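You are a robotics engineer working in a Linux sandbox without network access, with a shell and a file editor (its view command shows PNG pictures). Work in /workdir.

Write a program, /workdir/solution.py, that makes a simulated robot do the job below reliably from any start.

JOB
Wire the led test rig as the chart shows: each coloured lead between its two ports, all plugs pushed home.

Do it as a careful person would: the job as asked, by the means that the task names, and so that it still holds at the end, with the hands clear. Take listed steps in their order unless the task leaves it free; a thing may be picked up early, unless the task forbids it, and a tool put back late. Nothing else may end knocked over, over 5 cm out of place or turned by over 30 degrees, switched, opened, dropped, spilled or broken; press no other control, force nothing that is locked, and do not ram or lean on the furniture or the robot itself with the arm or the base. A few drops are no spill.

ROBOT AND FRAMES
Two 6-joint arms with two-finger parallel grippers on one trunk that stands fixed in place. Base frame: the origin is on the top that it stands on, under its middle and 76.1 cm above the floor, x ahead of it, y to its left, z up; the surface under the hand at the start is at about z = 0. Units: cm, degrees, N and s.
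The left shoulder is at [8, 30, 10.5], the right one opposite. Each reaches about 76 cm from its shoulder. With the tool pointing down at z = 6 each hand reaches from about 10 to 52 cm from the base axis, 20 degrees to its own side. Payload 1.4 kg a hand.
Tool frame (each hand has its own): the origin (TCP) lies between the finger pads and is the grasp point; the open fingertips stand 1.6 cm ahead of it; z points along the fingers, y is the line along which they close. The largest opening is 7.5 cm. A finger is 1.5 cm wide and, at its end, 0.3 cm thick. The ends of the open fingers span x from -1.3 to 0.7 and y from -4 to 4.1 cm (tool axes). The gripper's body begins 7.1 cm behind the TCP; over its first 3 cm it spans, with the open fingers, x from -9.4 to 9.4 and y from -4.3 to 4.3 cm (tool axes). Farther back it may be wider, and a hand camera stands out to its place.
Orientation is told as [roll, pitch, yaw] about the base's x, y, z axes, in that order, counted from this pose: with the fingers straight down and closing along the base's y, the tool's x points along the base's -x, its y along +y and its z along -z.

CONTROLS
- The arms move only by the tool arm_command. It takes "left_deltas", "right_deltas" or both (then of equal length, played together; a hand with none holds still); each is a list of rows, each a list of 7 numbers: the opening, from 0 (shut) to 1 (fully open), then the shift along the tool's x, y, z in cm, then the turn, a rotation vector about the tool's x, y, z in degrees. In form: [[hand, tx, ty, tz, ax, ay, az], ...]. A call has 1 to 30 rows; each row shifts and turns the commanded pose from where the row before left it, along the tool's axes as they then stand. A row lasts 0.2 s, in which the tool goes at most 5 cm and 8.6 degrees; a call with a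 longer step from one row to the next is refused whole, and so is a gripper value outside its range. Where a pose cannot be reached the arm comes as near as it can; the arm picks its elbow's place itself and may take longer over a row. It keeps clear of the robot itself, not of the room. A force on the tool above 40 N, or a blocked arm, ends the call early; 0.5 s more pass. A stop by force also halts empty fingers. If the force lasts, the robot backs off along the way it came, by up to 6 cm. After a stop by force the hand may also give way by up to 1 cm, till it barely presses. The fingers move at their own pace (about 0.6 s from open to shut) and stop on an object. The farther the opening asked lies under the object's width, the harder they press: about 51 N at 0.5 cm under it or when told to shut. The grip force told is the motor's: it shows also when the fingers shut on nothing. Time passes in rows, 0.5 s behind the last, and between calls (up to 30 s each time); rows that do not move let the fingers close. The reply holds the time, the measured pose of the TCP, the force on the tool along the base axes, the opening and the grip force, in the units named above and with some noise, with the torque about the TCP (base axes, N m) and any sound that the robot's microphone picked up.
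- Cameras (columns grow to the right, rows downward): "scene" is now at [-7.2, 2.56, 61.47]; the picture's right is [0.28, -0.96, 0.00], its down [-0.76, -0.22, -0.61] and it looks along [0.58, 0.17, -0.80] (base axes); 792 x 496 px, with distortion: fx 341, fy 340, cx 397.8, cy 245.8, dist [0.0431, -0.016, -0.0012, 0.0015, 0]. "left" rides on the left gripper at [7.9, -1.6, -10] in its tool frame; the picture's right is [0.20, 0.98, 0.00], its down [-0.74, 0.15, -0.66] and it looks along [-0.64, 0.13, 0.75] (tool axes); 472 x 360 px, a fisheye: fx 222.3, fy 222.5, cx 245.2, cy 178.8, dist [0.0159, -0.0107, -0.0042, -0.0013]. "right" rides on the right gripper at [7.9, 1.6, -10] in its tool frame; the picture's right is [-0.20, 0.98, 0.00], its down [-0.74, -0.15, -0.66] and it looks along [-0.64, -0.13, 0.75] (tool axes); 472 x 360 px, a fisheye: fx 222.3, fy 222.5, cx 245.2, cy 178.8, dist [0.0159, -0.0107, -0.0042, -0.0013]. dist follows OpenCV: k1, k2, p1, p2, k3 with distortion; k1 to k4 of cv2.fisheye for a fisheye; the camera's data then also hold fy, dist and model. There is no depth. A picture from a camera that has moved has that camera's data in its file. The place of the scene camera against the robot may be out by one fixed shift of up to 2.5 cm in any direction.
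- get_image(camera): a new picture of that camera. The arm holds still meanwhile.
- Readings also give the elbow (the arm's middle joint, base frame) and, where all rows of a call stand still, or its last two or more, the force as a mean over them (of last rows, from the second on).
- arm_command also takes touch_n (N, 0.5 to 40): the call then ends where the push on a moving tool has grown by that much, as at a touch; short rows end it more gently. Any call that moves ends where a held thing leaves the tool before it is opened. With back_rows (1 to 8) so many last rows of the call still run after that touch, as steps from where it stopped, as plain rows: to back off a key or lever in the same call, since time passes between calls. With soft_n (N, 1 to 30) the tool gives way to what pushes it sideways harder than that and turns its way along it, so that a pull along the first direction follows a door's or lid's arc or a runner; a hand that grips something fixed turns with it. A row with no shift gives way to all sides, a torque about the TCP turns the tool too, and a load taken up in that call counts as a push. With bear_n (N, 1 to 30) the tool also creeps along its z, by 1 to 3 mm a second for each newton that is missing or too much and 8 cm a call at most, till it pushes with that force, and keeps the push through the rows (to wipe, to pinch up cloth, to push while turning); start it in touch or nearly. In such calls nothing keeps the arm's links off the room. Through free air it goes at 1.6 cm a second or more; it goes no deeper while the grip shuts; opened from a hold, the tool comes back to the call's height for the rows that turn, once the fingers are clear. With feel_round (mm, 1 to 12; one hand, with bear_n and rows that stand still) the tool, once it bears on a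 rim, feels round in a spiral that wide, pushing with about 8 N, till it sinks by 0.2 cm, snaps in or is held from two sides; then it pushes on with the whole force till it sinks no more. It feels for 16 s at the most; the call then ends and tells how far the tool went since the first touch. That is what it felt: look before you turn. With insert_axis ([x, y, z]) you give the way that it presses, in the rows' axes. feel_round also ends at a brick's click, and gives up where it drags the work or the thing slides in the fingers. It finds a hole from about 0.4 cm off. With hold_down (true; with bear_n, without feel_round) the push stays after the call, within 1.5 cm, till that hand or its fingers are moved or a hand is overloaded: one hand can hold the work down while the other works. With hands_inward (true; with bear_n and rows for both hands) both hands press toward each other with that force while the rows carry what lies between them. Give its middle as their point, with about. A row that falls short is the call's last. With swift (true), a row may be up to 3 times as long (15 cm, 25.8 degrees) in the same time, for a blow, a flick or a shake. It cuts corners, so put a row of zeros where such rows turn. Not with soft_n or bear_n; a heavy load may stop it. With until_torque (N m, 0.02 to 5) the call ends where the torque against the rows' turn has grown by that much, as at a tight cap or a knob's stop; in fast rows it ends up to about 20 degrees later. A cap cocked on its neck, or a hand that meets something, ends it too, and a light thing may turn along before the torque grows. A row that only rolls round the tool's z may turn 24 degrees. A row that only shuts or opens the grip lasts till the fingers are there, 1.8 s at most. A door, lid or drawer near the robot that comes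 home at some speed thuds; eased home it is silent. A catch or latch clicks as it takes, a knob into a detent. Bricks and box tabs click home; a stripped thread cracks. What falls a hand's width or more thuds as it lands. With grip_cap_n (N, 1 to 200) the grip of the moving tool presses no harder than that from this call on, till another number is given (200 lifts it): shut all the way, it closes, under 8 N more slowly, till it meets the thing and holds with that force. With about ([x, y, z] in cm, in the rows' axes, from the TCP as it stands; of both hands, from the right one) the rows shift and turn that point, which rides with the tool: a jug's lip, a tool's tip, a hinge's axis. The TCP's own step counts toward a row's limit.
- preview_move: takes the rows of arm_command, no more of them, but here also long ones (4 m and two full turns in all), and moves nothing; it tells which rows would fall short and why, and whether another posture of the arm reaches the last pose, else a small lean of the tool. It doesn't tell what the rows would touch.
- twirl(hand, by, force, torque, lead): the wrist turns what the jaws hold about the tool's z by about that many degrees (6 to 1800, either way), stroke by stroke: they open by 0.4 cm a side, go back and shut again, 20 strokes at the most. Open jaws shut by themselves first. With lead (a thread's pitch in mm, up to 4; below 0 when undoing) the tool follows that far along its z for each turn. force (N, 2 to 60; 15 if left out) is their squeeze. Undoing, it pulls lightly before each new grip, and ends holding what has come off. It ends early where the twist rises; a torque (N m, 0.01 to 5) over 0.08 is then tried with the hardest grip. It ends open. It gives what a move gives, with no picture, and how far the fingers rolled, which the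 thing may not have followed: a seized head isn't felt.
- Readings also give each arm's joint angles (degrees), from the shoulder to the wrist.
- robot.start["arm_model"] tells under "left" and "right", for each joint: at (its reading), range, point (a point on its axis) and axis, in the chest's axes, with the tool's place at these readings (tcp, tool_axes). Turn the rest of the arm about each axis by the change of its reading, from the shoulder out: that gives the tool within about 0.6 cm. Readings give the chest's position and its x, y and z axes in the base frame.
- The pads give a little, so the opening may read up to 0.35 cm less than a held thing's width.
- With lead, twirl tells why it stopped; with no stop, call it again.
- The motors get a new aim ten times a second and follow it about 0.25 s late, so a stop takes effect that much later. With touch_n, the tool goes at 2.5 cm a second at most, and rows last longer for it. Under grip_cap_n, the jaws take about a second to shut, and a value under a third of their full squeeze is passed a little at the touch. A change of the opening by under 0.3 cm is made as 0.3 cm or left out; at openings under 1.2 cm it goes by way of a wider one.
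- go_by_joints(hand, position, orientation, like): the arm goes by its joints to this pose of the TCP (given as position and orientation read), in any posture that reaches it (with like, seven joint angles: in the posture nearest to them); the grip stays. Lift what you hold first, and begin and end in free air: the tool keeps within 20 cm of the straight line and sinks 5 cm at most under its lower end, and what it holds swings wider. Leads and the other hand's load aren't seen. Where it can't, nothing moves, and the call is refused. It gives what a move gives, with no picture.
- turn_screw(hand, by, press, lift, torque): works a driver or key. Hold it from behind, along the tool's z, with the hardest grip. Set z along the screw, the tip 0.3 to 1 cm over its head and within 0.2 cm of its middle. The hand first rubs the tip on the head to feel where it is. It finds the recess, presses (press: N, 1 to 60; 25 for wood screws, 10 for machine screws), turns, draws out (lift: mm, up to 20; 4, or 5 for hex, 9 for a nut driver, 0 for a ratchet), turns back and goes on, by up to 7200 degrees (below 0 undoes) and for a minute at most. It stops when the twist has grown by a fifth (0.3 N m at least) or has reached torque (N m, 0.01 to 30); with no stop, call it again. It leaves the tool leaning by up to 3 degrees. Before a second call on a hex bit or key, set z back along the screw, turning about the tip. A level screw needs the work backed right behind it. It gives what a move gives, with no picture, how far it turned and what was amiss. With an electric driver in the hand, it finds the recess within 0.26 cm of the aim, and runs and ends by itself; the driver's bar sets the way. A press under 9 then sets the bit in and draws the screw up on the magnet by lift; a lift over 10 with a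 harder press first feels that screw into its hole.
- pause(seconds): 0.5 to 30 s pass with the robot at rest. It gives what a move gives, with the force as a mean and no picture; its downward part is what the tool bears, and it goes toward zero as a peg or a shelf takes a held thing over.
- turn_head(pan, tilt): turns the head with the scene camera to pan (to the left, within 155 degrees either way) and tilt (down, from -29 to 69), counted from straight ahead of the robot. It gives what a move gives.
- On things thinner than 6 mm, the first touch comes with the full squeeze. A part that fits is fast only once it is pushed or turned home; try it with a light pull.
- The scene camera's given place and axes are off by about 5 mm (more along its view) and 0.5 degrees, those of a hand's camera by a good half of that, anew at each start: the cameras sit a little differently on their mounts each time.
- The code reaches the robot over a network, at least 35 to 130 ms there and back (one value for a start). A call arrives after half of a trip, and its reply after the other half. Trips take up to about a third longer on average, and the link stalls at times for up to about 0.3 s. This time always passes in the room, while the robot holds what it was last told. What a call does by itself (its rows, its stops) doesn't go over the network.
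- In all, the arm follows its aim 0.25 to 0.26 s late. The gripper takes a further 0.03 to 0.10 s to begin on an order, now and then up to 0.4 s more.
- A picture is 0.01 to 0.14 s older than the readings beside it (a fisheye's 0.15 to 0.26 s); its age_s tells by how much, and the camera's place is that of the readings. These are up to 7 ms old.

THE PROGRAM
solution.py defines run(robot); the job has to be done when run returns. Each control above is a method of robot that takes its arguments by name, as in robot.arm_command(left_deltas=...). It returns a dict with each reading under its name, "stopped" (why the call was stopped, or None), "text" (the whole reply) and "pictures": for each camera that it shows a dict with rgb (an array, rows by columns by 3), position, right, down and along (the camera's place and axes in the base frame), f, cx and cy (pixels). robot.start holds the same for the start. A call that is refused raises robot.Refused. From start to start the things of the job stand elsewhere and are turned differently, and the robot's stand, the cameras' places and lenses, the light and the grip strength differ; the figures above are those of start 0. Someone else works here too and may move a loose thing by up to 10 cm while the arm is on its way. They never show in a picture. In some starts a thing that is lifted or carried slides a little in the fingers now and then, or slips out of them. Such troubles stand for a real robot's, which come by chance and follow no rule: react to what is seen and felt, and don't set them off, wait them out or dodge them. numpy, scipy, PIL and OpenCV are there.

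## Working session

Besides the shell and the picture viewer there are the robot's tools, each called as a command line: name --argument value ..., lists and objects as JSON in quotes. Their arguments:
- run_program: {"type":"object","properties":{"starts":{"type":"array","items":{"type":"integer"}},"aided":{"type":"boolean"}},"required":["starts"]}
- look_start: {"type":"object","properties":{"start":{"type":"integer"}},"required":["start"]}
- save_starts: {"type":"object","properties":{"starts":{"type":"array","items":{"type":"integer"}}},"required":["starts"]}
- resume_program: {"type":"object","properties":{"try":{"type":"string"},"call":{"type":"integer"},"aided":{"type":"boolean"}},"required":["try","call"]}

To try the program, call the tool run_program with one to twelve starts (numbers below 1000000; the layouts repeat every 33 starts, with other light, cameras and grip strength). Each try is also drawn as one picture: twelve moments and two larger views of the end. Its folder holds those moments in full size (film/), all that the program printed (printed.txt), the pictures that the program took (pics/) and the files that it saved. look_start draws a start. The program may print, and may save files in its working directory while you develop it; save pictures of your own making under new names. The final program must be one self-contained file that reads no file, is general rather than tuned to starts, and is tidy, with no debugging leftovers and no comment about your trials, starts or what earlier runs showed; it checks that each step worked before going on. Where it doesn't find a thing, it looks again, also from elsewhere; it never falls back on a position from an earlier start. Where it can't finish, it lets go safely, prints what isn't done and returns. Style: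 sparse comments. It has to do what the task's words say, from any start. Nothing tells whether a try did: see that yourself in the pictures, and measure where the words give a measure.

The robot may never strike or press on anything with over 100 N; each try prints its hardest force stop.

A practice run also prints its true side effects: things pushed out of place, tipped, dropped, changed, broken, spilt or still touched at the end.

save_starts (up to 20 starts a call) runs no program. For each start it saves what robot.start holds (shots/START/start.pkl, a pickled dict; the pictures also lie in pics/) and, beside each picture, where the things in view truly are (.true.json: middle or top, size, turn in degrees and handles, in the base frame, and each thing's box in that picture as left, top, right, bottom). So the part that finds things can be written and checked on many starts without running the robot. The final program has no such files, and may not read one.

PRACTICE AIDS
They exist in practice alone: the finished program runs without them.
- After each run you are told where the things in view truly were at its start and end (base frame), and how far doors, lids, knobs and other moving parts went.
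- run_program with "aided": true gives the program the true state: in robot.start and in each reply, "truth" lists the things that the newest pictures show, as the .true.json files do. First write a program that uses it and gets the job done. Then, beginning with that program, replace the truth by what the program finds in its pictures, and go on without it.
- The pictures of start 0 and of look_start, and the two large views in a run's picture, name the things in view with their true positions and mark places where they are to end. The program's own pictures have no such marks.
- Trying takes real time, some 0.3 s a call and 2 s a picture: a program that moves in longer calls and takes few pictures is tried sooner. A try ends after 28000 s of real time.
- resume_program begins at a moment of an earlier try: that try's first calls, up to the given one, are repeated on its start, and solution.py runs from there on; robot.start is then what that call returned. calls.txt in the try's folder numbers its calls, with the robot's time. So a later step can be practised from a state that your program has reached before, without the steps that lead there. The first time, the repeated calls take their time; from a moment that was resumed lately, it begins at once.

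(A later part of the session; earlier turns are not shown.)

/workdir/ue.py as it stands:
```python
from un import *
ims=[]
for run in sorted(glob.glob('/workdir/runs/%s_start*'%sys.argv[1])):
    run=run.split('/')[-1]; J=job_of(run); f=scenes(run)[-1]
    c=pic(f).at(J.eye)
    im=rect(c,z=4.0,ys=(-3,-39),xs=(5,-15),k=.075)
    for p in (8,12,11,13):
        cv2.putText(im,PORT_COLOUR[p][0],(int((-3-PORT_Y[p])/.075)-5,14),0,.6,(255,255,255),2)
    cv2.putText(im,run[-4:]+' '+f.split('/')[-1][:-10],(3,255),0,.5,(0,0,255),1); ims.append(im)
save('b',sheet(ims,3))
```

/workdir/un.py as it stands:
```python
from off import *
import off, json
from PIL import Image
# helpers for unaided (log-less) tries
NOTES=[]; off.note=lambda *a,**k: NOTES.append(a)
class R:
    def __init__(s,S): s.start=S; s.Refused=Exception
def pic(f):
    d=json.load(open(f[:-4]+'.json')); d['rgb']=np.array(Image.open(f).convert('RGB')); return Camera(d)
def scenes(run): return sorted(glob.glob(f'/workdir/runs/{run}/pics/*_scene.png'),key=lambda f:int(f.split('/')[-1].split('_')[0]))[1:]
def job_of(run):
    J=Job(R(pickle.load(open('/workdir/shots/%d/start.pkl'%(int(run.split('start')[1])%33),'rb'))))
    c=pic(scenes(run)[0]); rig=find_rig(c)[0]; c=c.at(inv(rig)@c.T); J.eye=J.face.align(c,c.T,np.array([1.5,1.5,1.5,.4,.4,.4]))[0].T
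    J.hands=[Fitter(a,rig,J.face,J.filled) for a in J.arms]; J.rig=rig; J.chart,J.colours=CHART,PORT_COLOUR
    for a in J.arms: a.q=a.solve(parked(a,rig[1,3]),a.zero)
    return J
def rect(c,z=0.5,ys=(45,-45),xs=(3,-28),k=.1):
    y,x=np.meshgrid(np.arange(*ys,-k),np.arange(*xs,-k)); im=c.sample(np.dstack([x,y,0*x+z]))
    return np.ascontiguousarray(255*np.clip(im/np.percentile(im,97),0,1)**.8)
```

View /workdir/v/b.png

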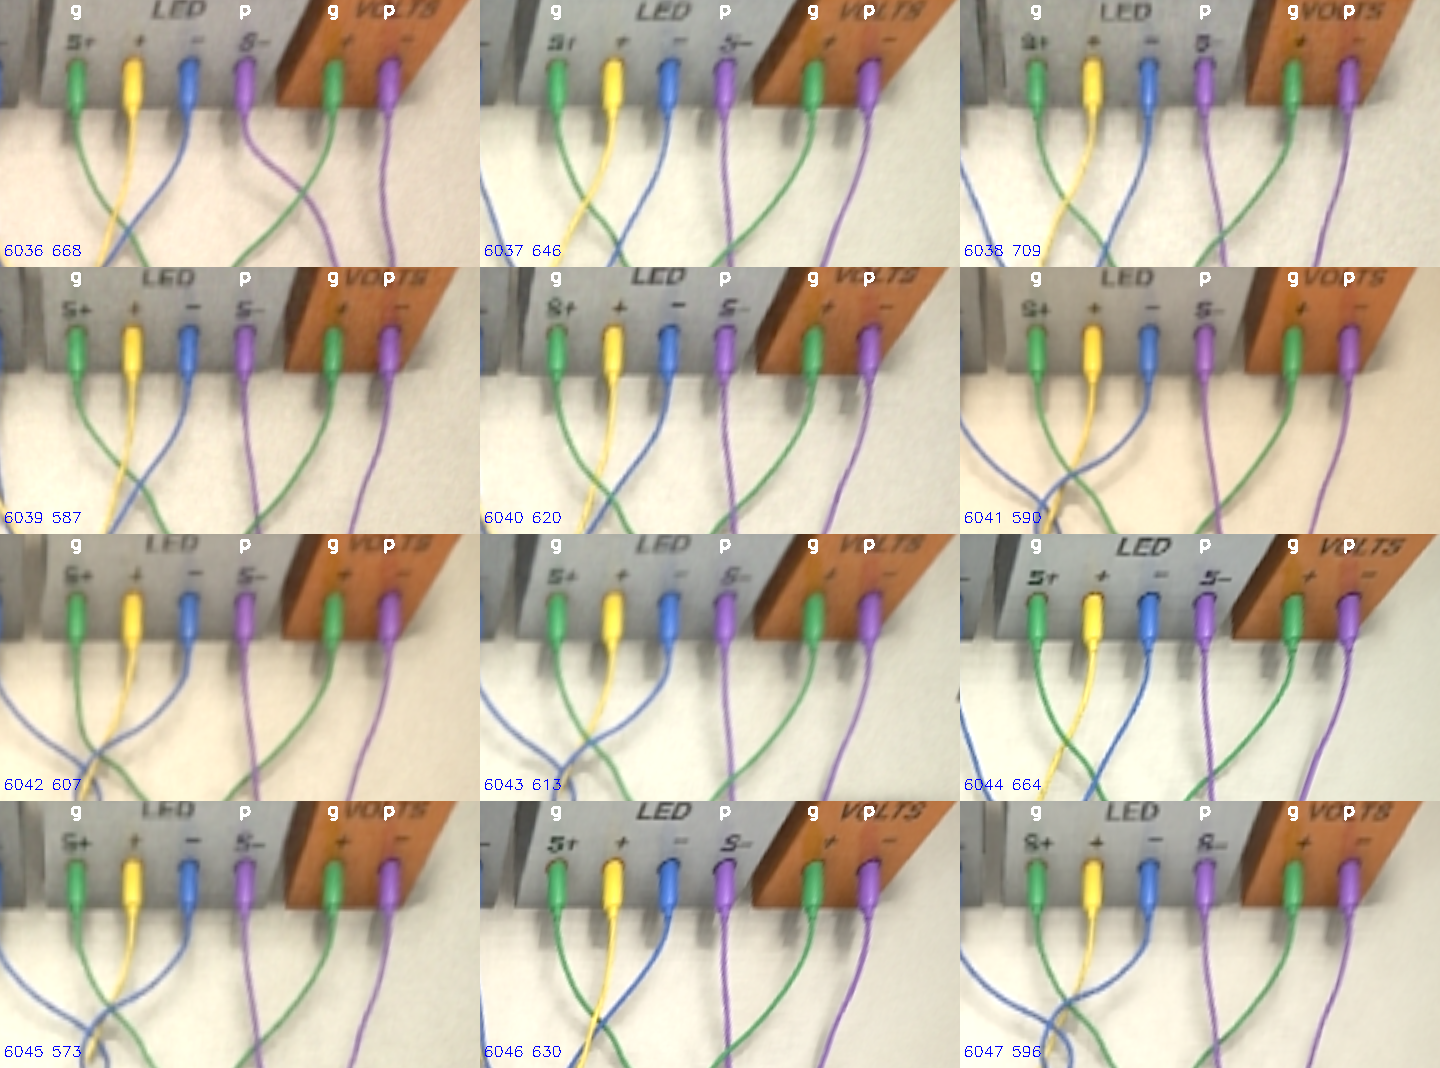

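run_program --starts '[6048,6049,6050,6051,6052,6053,6054,6055,6056]'

```text
start 6048: the program ran to its end; ended at 1027 s after 761 calls; force stops 0; side effects: none; picture: runs/048_start6048/film.png
truly, at the start (base frame, cm): black test lead middle [21.7, 34.7, 0.3]; black test plug middle [32.0, 37.1, 0.6], turned -89.0 degrees; black test plug middle [32.1, 32.5, 0.6], turned -89.0 degrees; red test lead middle [20.5, 27.1, 0.3]; red test plug middle [31.0, 25.5, 0.6], turned -111.0 degrees; red test plug middle [29.4, 21.2, 0.6], turned -111.0 degrees; orange test lead middle [21.7, 14.1, 0.3]; orange test plug middle [32.1, 15.9, 0.6], turned -93.0 degrees; orange test plug middle [31.9, 11.3, 0.6], turned -93.0 degrees; blue test lead middle [25.7, 6.4, 0.3]; blue test plug middle [36.3, 6.5, 0.6], turned -102.0 degrees; blue test plug middle [35.4, 2.0, 0.6], turned -102.0 degrees; yellow test lead middle [26.8, -8.3, 0.3]; yellow test plug middle [37.0, -5.3, 0.6], turned -87.0 degrees; yellow test plug middle [37.2, -10.0, 0.6], turned -87.0 degrees; green test lead middle [19.8, -10.7, 0.4]
truly, at the end (base frame, cm): black test lead middle [36.0, 20.4, 3.4]; black test plug middle [43.4, 9.6, 4.0], turned -91.0 degrees; black test plug middle [43.4, 31.4, 4.0], turned -90.0 degrees; red test lead middle [33.5, 30.0, 2.1]; red test plug middle [43.4, 35.6, 4.0], turned -90.0 degrees; red test plug middle [43.4, 24.6, 4.0], turned -90.0 degrees; orange test lead middle [33.3, 17.0, 2.1]; orange test plug middle [43.4, 20.4, 4.0], turned -90.0 degrees; orange test plug middle [43.4, 13.8, 4.0], turned -90.0 degrees; blue test lead middle [34.0, -5.1, 2.3]; blue test plug middle [43.4, 1.2, 4.0], turned -90.0 degrees; blue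 test plug middle [43.4, -13.6, 4.0], turned -90.0 degrees; yellow test lead middle [34.0, -2.9, 2.2]; yellow test plug middle [43.4, 5.4, 4.0], turned -89.0 degrees; yellow test plug middle [43.4, -9.4, 4.0], turned -91.0 degrees; green test lead middle [34.4, -14.8, 2.5]
All plugs are home.

start 6049: the program ran to its end; ended at 914 s after 668 calls; force stops 0; side effects: none; picture: runs/048_start6049/film.png
truly, at the start (base frame, cm): black test lead middle [27.3, 29.8, 0.3]; black test plug middle [36.4, 35.3, 0.6], turned -71.0 degrees; black test plug middle [37.9, 31.0, 0.6], turned -71.0 degrees; red test lead middle [23.4, 22.7, 0.3]; red test plug middle [34.0, 23.3, 0.6], turned -100.0 degrees; red test plug middle [33.3, 18.8, 0.6], turned -100.0 degrees; orange test lead middle [24.2, 9.4, 0.3]; orange test plug middle [34.7, 10.1, 0.6], turned -99.0 degrees; orange test plug middle [34.0, 5.5, 0.6], turned -99.0 degrees; blue test lead middle [26.4, -3.8, 0.3]; blue test plug middle [36.5, -0.4, 0.6], turned -84.0 degrees; blue test plug middle [37.0, -5.0, 0.6], turned -84.0 degrees; yellow test lead middle [19.8, -12.5, 0.3]; yellow test plug middle [29.9, -9.6, 0.6], turned -80.0 degrees; yellow test plug middle [29.9, -11.0, 0.6], turned -73.0 degrees; green test lead middle [26.6, -20.3, 0.3]
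truly, at the end (base frame, cm): black test lead middle [34.9, 15.5, 2.9]; black test plug middle [43.4, 26.4, 4.0], turned -90.0 degrees; black test plug middle [43.4, 4.6, 4.0], turned -90.0 degrees; red test lead middle [33.7, 24.4, 1.9]; red test plug middle [43.4, 30.6, 4.0], turned -90.0 degrees; red test plug middle [43.4, 19.6, 4.0], turned -90.0 degrees; orange test lead middle [33.3, 12.2, 2.1]; orange test plug middle [43.4, 15.4, 4.0], turned -90.0 degrees; orange test plug middle [43.4, 8.8, 4.0], turned -90.0 degrees; blue test lead middle [33.8, -11.2, 2.2]; blue test plug middle [43.4, -3.8, 4.0], turned -89.0 degrees; blue test plug middle [43.4, -18.6, 4.0], turned -90.0 degrees; yellow test lead middle [33.9, -7.1, 2.0]; yellow test plug middle [43.4, 0.4, 4.0], turned -90.0 degrees; yellow test plug middle [43.4, -14.4, 4.0], turned -90.0 degrees; green test lead middle [34.5, -19.8, 2.2]
All plugs are home.

start 6050: the program ran to its end; ended at 788 s after 550 calls; force stops 0; side effects: none; picture: runs/048_start6050/film.png
truly, at the start (base frame, cm): black test lead middle [20.7, 30.1, 0.3]; black test plug middle [31.3, 30.7, 0.6], turned -99.0 degrees; black test plug middle [30.6, 26.1, 0.6], turned -99.0 degrees; red test lead middle [21.7, 17.6, 0.3]; red test plug middle [31.8, 21.0, 0.6], turned -84.0 degrees; red test plug middle [32.2, 16.4, 0.6], turned -84.0 degrees; orange test lead middle [24.7, 8.1, 0.4]; orange test plug middle [34.5, 11.7, 0.6], turned -85.0 degrees; orange test plug middle [35.5, 6.9, 0.7], turned -83.0 degrees; blue test lead middle [26.8, 5.1, 0.3]; blue test plug middle [37.0, 1.8, 0.6], turned -122.0 degrees; blue test plug middle [34.5, -2.2, 0.6], turned -117.0 degrees; yellow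 test lead middle [21.3, -11.6, 0.3]; yellow test plug middle [31.4, -8.5, 0.6], turned -86.0 degrees; yellow test plug middle [31.8, -13.1, 0.6], turned -86.0 degrees; green test lead middle [20.7, -24.3, 0.3]
truly, at the end (base frame, cm): black test lead middle [36.2, 15.4, 2.9]; black test plug middle [43.4, 4.6, 4.0], turned -90.0 degrees; black test plug middle [43.4, 26.4, 4.0], turned -90.0 degrees; red test lead middle [33.5, 25.0, 2.2]; red test plug middle [43.4, 30.6, 4.0], turned -90.0 degrees; red test plug middle [43.4, 19.6, 4.0], turned -90.0 degrees; orange test lead middle [33.3, 11.7, 2.1]; orange test plug middle [43.4, 15.4, 4.0], turned -90.0 degrees; orange test plug middle [43.4, 8.8, 4.0], turned -90.0 degrees; blue test lead middle [34.0, -10.0, 2.3]; blue test plug middle [43.4, -3.8, 4.0], turned -90.0 degrees; blue test plug middle [43.4, -18.6, 4.0], turned -90.0 degrees; yellow test lead middle [34.0, -7.7, 2.2]; yellow test plug middle [43.4, 0.4, 4.0], turned -89.0 degrees; yellow test plug middle [43.4, -14.4, 4.0], turned -90.0 degrees; green test lead middle [34.5, -19.6, 2.2]
All plugs are home.

start 6051: the program ran to its end; ended at 885 s after 654 calls; force stops 0; side effects: none; picture: runs/048_start6051/film.png
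truly, at the start (base frame, cm): black test lead middle [30.0, 39.3, 0.3]; black test plug middle [40.4, 41.1, 0.6], turned -93.0 degrees; black test plug middle [40.2, 36.5, 0.6], turned -93.0 degrees; red test lead middle [24.6, 29.6, 0.3]; red test plug middle [35.2, 29.5, 0.6], turned -103.0 degrees; red test plug middle [34.1, 25.0, 0.6], turned -103.0 degrees; orange test lead middle [29.4, 16.9, 0.3]; orange test plug middle [40.0, 17.3, 0.6], turned -101.0 degrees; orange test plug middle [39.2, 12.8, 0.6], turned -101.0 degrees; blue test lead middle [23.8, 4.3, 0.3]; blue test plug middle [33.7, 8.2, 0.6], turned -81.0 degrees; blue test plug middle [34.4, 3.6, 0.6], turned -81.0 degrees; yellow test lead middle [24.9, -11.2, 0.3]; yellow test plug middle [33.4, -4.7, 0.6], turned -65.0 degrees; yellow test plug middle [35.2, -9.0, 0.7], turned -65.0 degrees; green test lead middle [26.3, -13.7, 0.4]
truly, at the end (base frame, cm): black test lead middle [34.9, 20.5, 2.7]; black test plug middle [43.4, 31.4, 4.0], turned -90.0 degrees; black test plug middle [43.4, 9.6, 4.0], turned -91.0 degrees; red test lead middle [33.6, 29.6, 1.9]; red test plug middle [43.3, 35.6, 4.0], turned -89.0 degrees; red test plug middle [43.4, 24.6, 4.0], turned -90.0 degrees; orange test lead middle [33.3, 17.1, 2.1]; orange test plug middle [43.4, 20.4, 4.0], turned -90.0 degrees; orange test plug middle [43.4, 13.8, 4.0], turned -90.0 degrees; blue test lead middle [35.2, -6.2, 2.8]; blue test plug middle [43.4, -13.6, 4.0], turned -90.0 degrees; blue test plug middle [43.4, 1.2, 4.0], turned -90.0 degrees; yellow test lead middle [33.9, -2.0, 2.0]; yellow test plug middle [43.4, 5.4, 4.0], turned -90.0 degrees; yellow test plug middle [43.4, -9.4, 4.0], turned -90.0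 degrees; green test lead middle [34.5, -14.9, 2.4]
All plugs are home.

start 6052: the program ran to its end; ended at 979 s after 677 calls; force stops 0; side effects: none; picture: runs/048_start6052/film.png
truly, at the start (base frame, cm): black test lead middle [26.4, 34.1, 0.3]; black test plug middle [37.0, 34.2, 0.6], turned -102.0 degrees; black test plug middle [36.1, 29.7, 0.6], turned -102.0 degrees; red test lead middle [23.4, 21.5, 0.3]; red test plug middle [33.7, 24.1, 0.6], turned -88.0 degrees; red test plug middle [33.8, 19.5, 0.6], turned -88.0 degrees; orange test lead middle [21.9, 15.0, 0.3]; orange test plug middle [32.5, 14.7, 0.6], turned -104.0 degrees; orange test plug middle [31.4, 10.3, 0.6], turned -104.0 degrees; blue test lead middle [25.4, 2.7, 0.3]; blue test plug middle [35.9, 4.4, 0.6], turned -93.0 degrees; blue test plug middle [35.6, -0.2, 0.6], turned -93.0 degrees; yellow test lead middle [19.9, -8.0, 0.3]; yellow test plug middle [30.4, -4.6, 0.6], turned -79.0 degrees; yellow test plug middle [29.8, -9.1, 0.6], turned -82.0 degrees; green test lead middle [22.4, -15.9, 0.3]
truly, at the end (base frame, cm): black test lead middle [34.9, 20.5, 2.8]; black test plug middle [43.4, 31.4, 4.0], turned -90.0 degrees; black test plug middle [43.4, 9.6, 4.0], turned -90.0 degrees; red test lead middle [33.5, 29.9, 2.1]; red test plug middle [43.4, 35.6, 4.0], turned -90.0 degrees; red test plug middle [43.4, 24.6, 4.0], turned -90.0 degrees; orange test lead middle [33.3, 17.2, 2.1]; orange test plug middle [43.4, 20.4, 4.0], turned -90.0 degrees; orange test plug middle [43.4, 13.8, 4.0], turned -91.0 degrees; blue test lead middle [35.3, -6.3, 2.5]; blue test plug middle [43.4, -13.6, 4.0], turned -90.0 degrees; blue test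 plug middle [43.4, 1.2, 4.0], turned -90.0 degrees; yellow test lead middle [33.9, -2.2, 1.9]; yellow test plug middle [43.4, 5.4, 4.0], turned -90.0 degrees; yellow test plug middle [43.4, -9.4, 4.0], turned -90.0 degrees; green test lead middle [34.5, -14.8, 2.2]
All plugs are home.

start 6053: the program ran to its end; ended at 1031 s after 737 calls; force stops 2, the hardest at 40 N; side effects: none; picture: runs/048_start6053/film.png
truly, at the start (base frame, cm): black test lead middle [19.0, 22.9, 0.4]; black test plug middle [28.5, 27.4, 0.6], turned -75.0 degrees; black test plug middle [29.7, 23.3, 0.6], turned -78.0 degrees; red test lead middle [20.5, 17.1, 0.3]; red test plug middle [31.2, 17.1, 0.6], turned -99.0 degrees; red test plug middle [30.1, 12.6, 0.6], turned -103.0 degrees; orange test lead middle [23.3, 6.2, 0.3]; orange test plug middle [34.8, 6.3, 0.6], turned -97.0 degrees; orange test plug middle [31.4, -0.3, 0.6], turned -113.0 degrees; blue test lead middle [24.4, -2.7, 0.3]; blue test plug middle [34.4, -2.9, 0.6], turned -108.0 degrees; blue test plug middle [34.2, -7.9, 0.6], turned -107.0 degrees; yellow test lead middle [25.4, -21.1, 0.3]; yellow test plug middle [31.7, -13.4, 0.6], turned -61.0 degrees; yellow test plug middle [36.6, -18.1, 0.6], turned -64.0 degrees; green test lead middle [26.5, -24.0, 0.5]
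truly, at the end (base frame, cm): black test lead middle [35.8, 10.4, 3.4]; black test plug middle [43.4, -0.4, 4.0], turned -90.0 degrees; black test plug middle [43.4, 21.4, 4.0], turned -90.0 degrees; red test lead middle [33.5, 20.2, 2.1]; red test plug middle [43.4, 25.6, 4.0], turned -90.0 degrees; red test plug middle [43.4, 14.6, 4.0], turned -90.0 degrees; orange test lead middle [33.3, 6.8, 2.1]; orange test plug middle [43.4, 10.4, 4.0], turned -90.0 degrees; orange test plug middle [43.4, 3.8, 4.0], turned -90.0 degrees; blue test lead middle [40.0, -18.5, 5.2]; blue test plug middle [43.4, -8.8, 4.0], turned -89.0 degrees; blue test plug middle [43.4, -23.6, 4.0], turned -90.0 degrees; yellow test lead middle [33.9, -11.8, 2.2]; yellow test plug middle [43.4, -4.6, 4.0], turned -90.0 degrees; yellow test plug middle [43.4, -19.4, 4.0], turned -90.0 degrees; green test lead middle [35.5, -25.6, 2.2]
All plugs are home.

start 6054: the program ran to its end; ended at 842 s after 587 calls; force stops 0; side effects: none; picture: runs/048_start6054/film.png
truly, at the start (base frame, cm): black test lead middle [28.2, 38.6, 0.3]; black test plug middle [38.7, 40.0, 0.6], turned -95.0 degrees; black test plug middle [38.3, 35.4, 0.6], turned -95.0 degrees; red test lead middle [24.5, 28.9, 0.3]; red test plug middle [34.7, 26.0, 0.6], turned -119.0 degrees; red test plug middle [32.4, 21.9, 0.6], turned -119.0 degrees; orange test lead middle [29.4, 14.8, 0.3]; orange test plug middle [39.9, 16.6, 0.6], turned -93.0 degrees; orange test plug middle [39.6, 12.0, 0.6], turned -93.0 degrees; blue test lead middle [28.5, 1.8, 0.3]; blue test plug middle [38.8, 4.6, 0.6], turned -87.0 degrees; blue test plug middle [39.0, 0.0, 0.6], turned -88.0 degrees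; yellow test lead middle [21.4, -7.3, 0.4]; yellow test plug middle [30.0, -1.5, 0.6], turned -72.0 degrees; yellow test plug middle [31.9, -5.3, 0.6], turned -69.0 degrees; green test lead middle [25.5, -9.4, 0.3]
truly, at the end (base frame, cm): black test lead middle [36.0, 20.5, 3.4]; black test plug middle [43.4, 9.6, 4.0], turned -91.0 degrees; black test plug middle [43.4, 31.4, 4.0], turned -90.0 degrees; red test lead middle [33.8, 29.5, 1.8]; red test plug middle [43.4, 35.6, 4.0], turned -90.0 degrees; red test plug middle [43.4, 24.6, 4.0], turned -90.0 degrees; orange test lead middle [33.3, 17.0, 2.1]; orange test plug middle [43.4, 20.4, 4.0], turned -90.0 degrees; orange test plug middle [43.4, 13.8, 4.0], turned -90.0 degrees; blue test lead middle [34.5, -4.0, 2.4]; blue test plug middle [43.4, 1.2, 4.0], turned -90.0 degrees; blue test plug middle [43.4, -13.6, 4.0], turned -91.0 degrees; yellow test lead middle [33.8, -2.2, 2.2]; yellow test plug middle [43.4, 5.4, 4.0], turned -90.0 degrees; yellow test plug middle [43.4, -9.4, 4.0], turned -90.0 degrees; green test lead middle [34.5, -15.0, 2.3]
All plugs are home.

start 6055: the program ran to its end; ended at 775 s after 550 calls; force stops 0; side effects: none; picture: runs/048_start6055/film.png
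truly, at the start (base frame, cm): black test lead middle [20.1, 17.9, 0.3]; black test plug middle [27.1, 25.9, 0.6], turned -54.0 degrees; black test plug middle [29.8, 22.2, 0.6], turned -54.0 degrees; red test lead middle [28.6, 21.1, 0.4]; red test plug middle [39.0, 23.0, 0.6], turned -97.0 degrees; red test plug middle [38.5, 18.4, 0.6], turned -97.0 degrees; orange test lead middle [27.3, 10.3, 0.3]; orange test plug middle [37.4, 13.6, 0.6], turned -84.0 degrees; orange test plug middle [37.8, 9.0, 0.6], turned -84.0 degrees; blue test lead middle [29.1, -9.4, 0.6]; blue test plug middle [36.8, -2.6, 0.6], turned -57.0 degrees; blue test plug middle [39.4, -6.4, 0.6], turned -57.0 degrees; yellow test lead middle [23.5, -10.8, 0.3]; yellow test plug middle [34.1, -11.7, 0.6], turned -108.0 degrees; yellow test plug middle [32.7, -16.1, 0.6], turned -108.0 degrees; green test lead middle [26.1, -20.5, 0.3]
truly, at the end (base frame, cm): black test lead middle [35.0, 11.2, 2.8]; black test plug middle [43.4, 21.4, 4.0], turned -90.0 degrees; black test plug middle [43.4, -0.4, 4.0], turned -91.0 degrees; red test lead middle [35.1, 16.4, 2.6]; red test plug middle [43.4, 25.6, 4.0], turned -90.0 degrees; red test plug middle [43.4, 14.6, 4.0], turned -90.0 degrees; orange test lead middle [33.3, 6.7, 2.0]; orange test plug middle [43.4, 10.4, 4.0], turned -90.0 degrees; orange test plug middle [43.4, 3.8, 4.0], turned -90.0 degrees; blue test lead middle [35.2, -16.2, 2.6]; blue test plug middle [43.4, -23.6, 4.0], turned -90.0 degrees; blue test plug middle [43.4, -8.8, 4.0], turned -90.0 degrees; yellow test lead middle [33.9, -12.0, 1.9]; yellow test plug middle [43.4, -4.6, 4.0], turned -90.0 degrees; yellow test plug middle [43.4, -19.4, 4.0], turned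 -90.0 degrees; green test lead middle [34.5, -24.8, 2.2]
All plugs are home.

start 6056: the program ran to its end; ended at 771 s after 558 calls; force stops 0; side effects: none; picture: runs/048_start6056/film.png
truly, at the start (base frame, cm): black test lead middle [24.3, 36.7, 0.3]; black test plug middle [34.9, 35.5, 0.6], turned -109.0 degrees; black test plug middle [33.4, 31.2, 0.6], turned -109.0 degrees; red test lead middle [25.7, 25.3, 0.3]; red test plug middle [36.0, 27.6, 0.6], turned -90.0 degrees; red test plug middle [36.0, 23.0, 0.6], turned -90.0 degrees; orange test lead middle [29.0, 13.2, 0.3]; orange test plug middle [39.3, 15.6, 0.6], turned -90.0 degrees; orange test plug middle [39.3, 11.0, 0.6], turned -90.0 degrees; blue test lead middle [24.4, 3.1, 0.3]; blue test plug middle [34.4, 6.7, 0.6], turned -83.0 degrees; blue test plug middle [35.0, 2.1, 0.6], turned -83.0 degrees; yellow test lead middle [23.4, -11.0, 0.3]; yellow test plug middle [32.2, -5.0, 0.6], turned -68.0 degrees; yellow test plug middle [33.9, -9.3, 0.6], turned -68.0 degrees; green test lead middle [28.0, -17.2, 0.3]
truly, at the end (base frame, cm): black test lead middle [34.9, 20.7, 2.7]; black test plug middle [43.4, 31.4, 4.0], turned -90.0 degrees; black test plug middle [43.4, 9.6, 4.0], turned -90.0 degrees; red test lead middle [34.1, 27.8, 2.0]; red test plug middle [43.4, 35.6, 4.0], turned -90.0 degrees; red test plug middle [43.4, 24.6, 4.0], turned -90.0 degrees; orange test lead middle [33.3, 17.2, 2.0]; orange test plug middle [43.4, 20.4, 4.0], turned -90.0 degrees; orange test plug middle [43.4, 13.8, 4.0], turned -90.0 degrees; blue test lead middle [35.2, -6.2, 2.4]; blue test plug middle [43.4, -13.6, 4.0], turned -90.0 degrees; blue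 test plug middle [43.4, 1.2, 4.0], turned -90.0 degrees; yellow test lead middle [33.9, -1.9, 2.0]; yellow test plug middle [43.4, 5.4, 4.0], turned -90.0 degrees; yellow test plug middle [43.4, -9.4, 4.0], turned -90.0 degrees; green test lead middle [34.5, -14.8, 2.2]
All plugs are home.
```

```bash
cd /workdir; python3 ue.py 048; cmp solution.py final_046.py && cmp solution.py runs/048_start6053/solution.py && echo same; cat runs/04[678]_*/printed.txt | sort | uniq -c; grep -i -E "stop|force" runs/048_start6053/calls.txt | head
```

```text
same
     33 All plugs are home.
```

View /workdir/v/b.png

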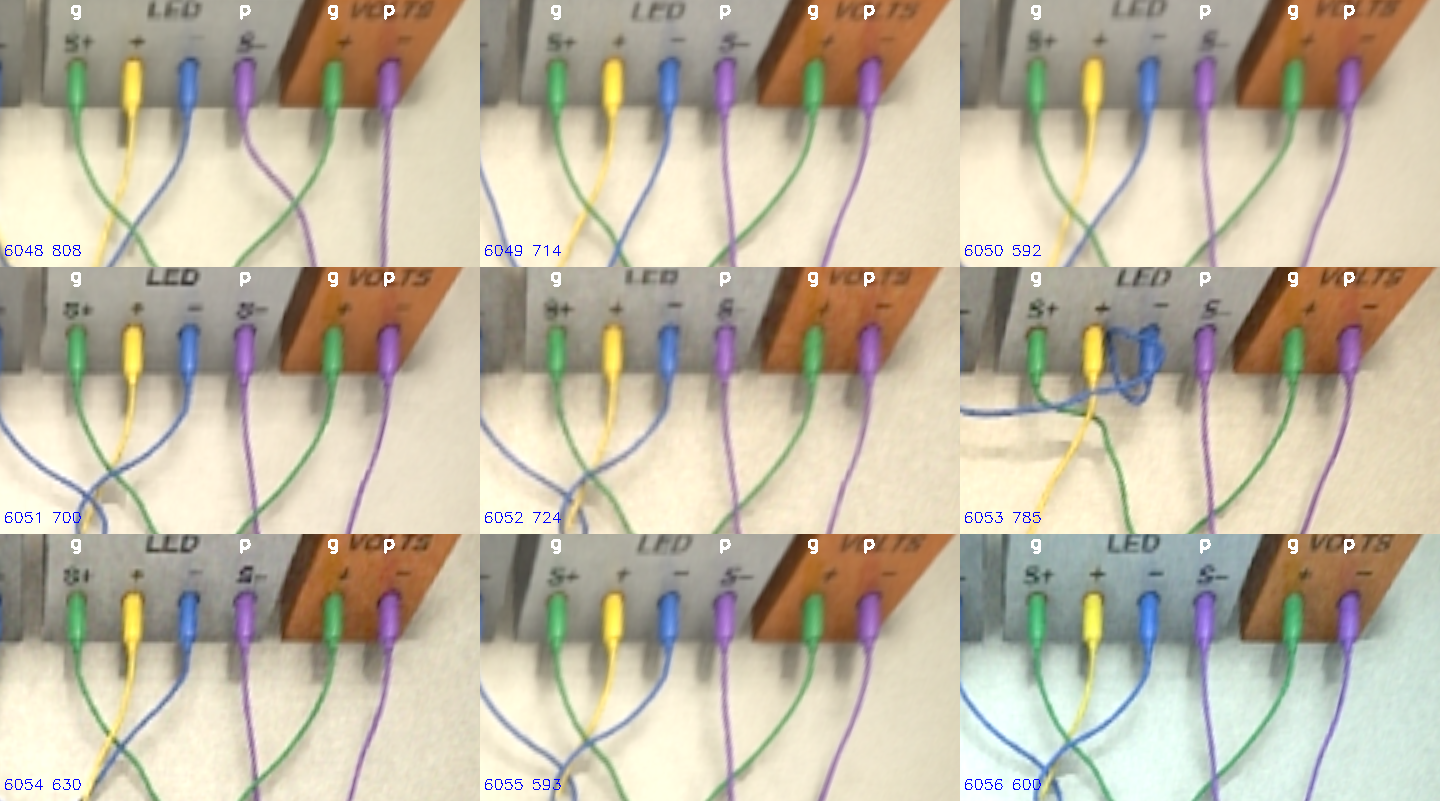

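View /workdir/runs/048_start6053/film.png

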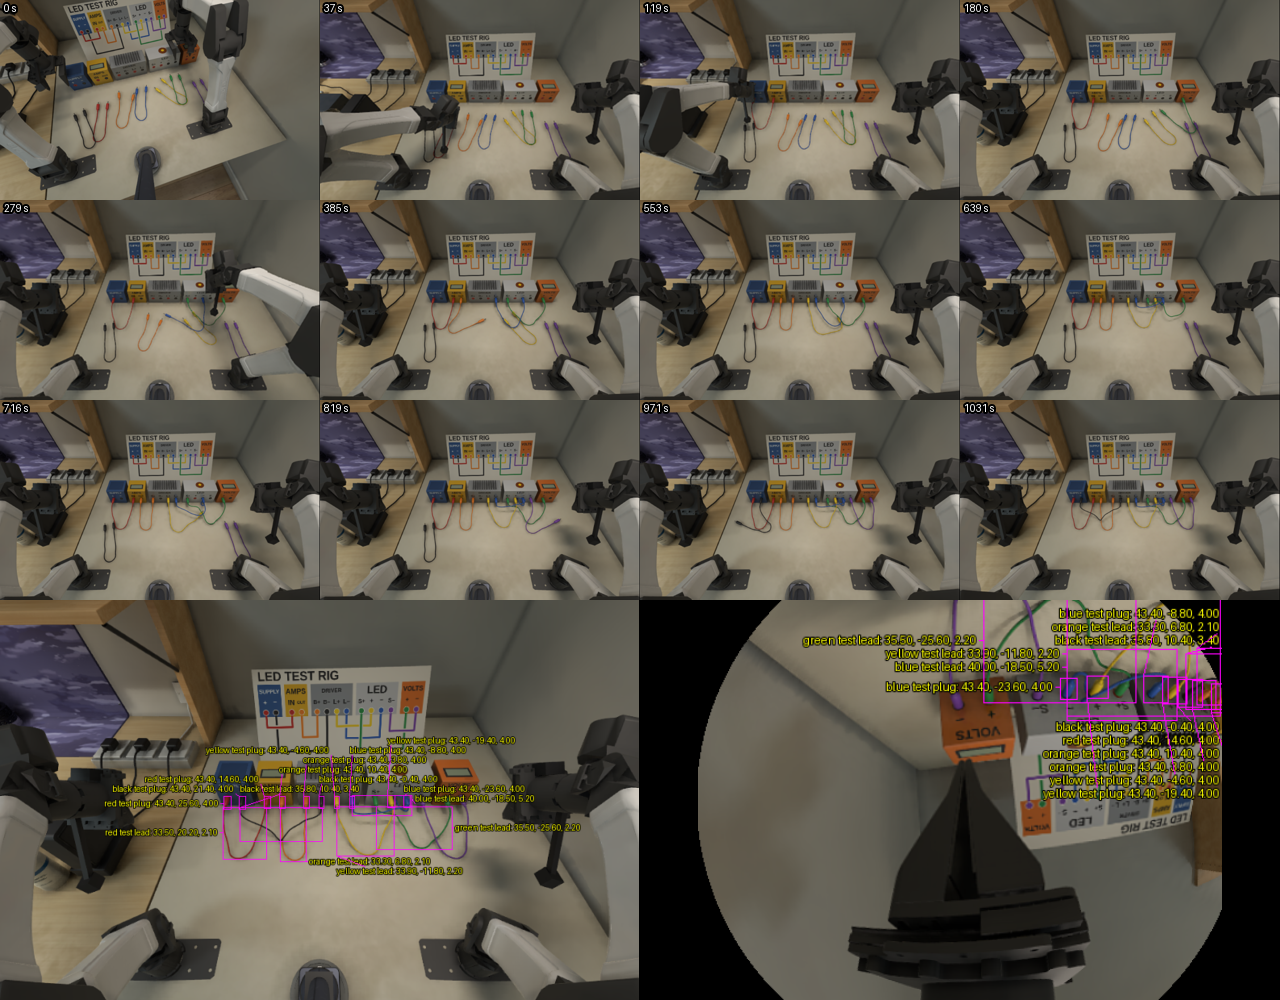

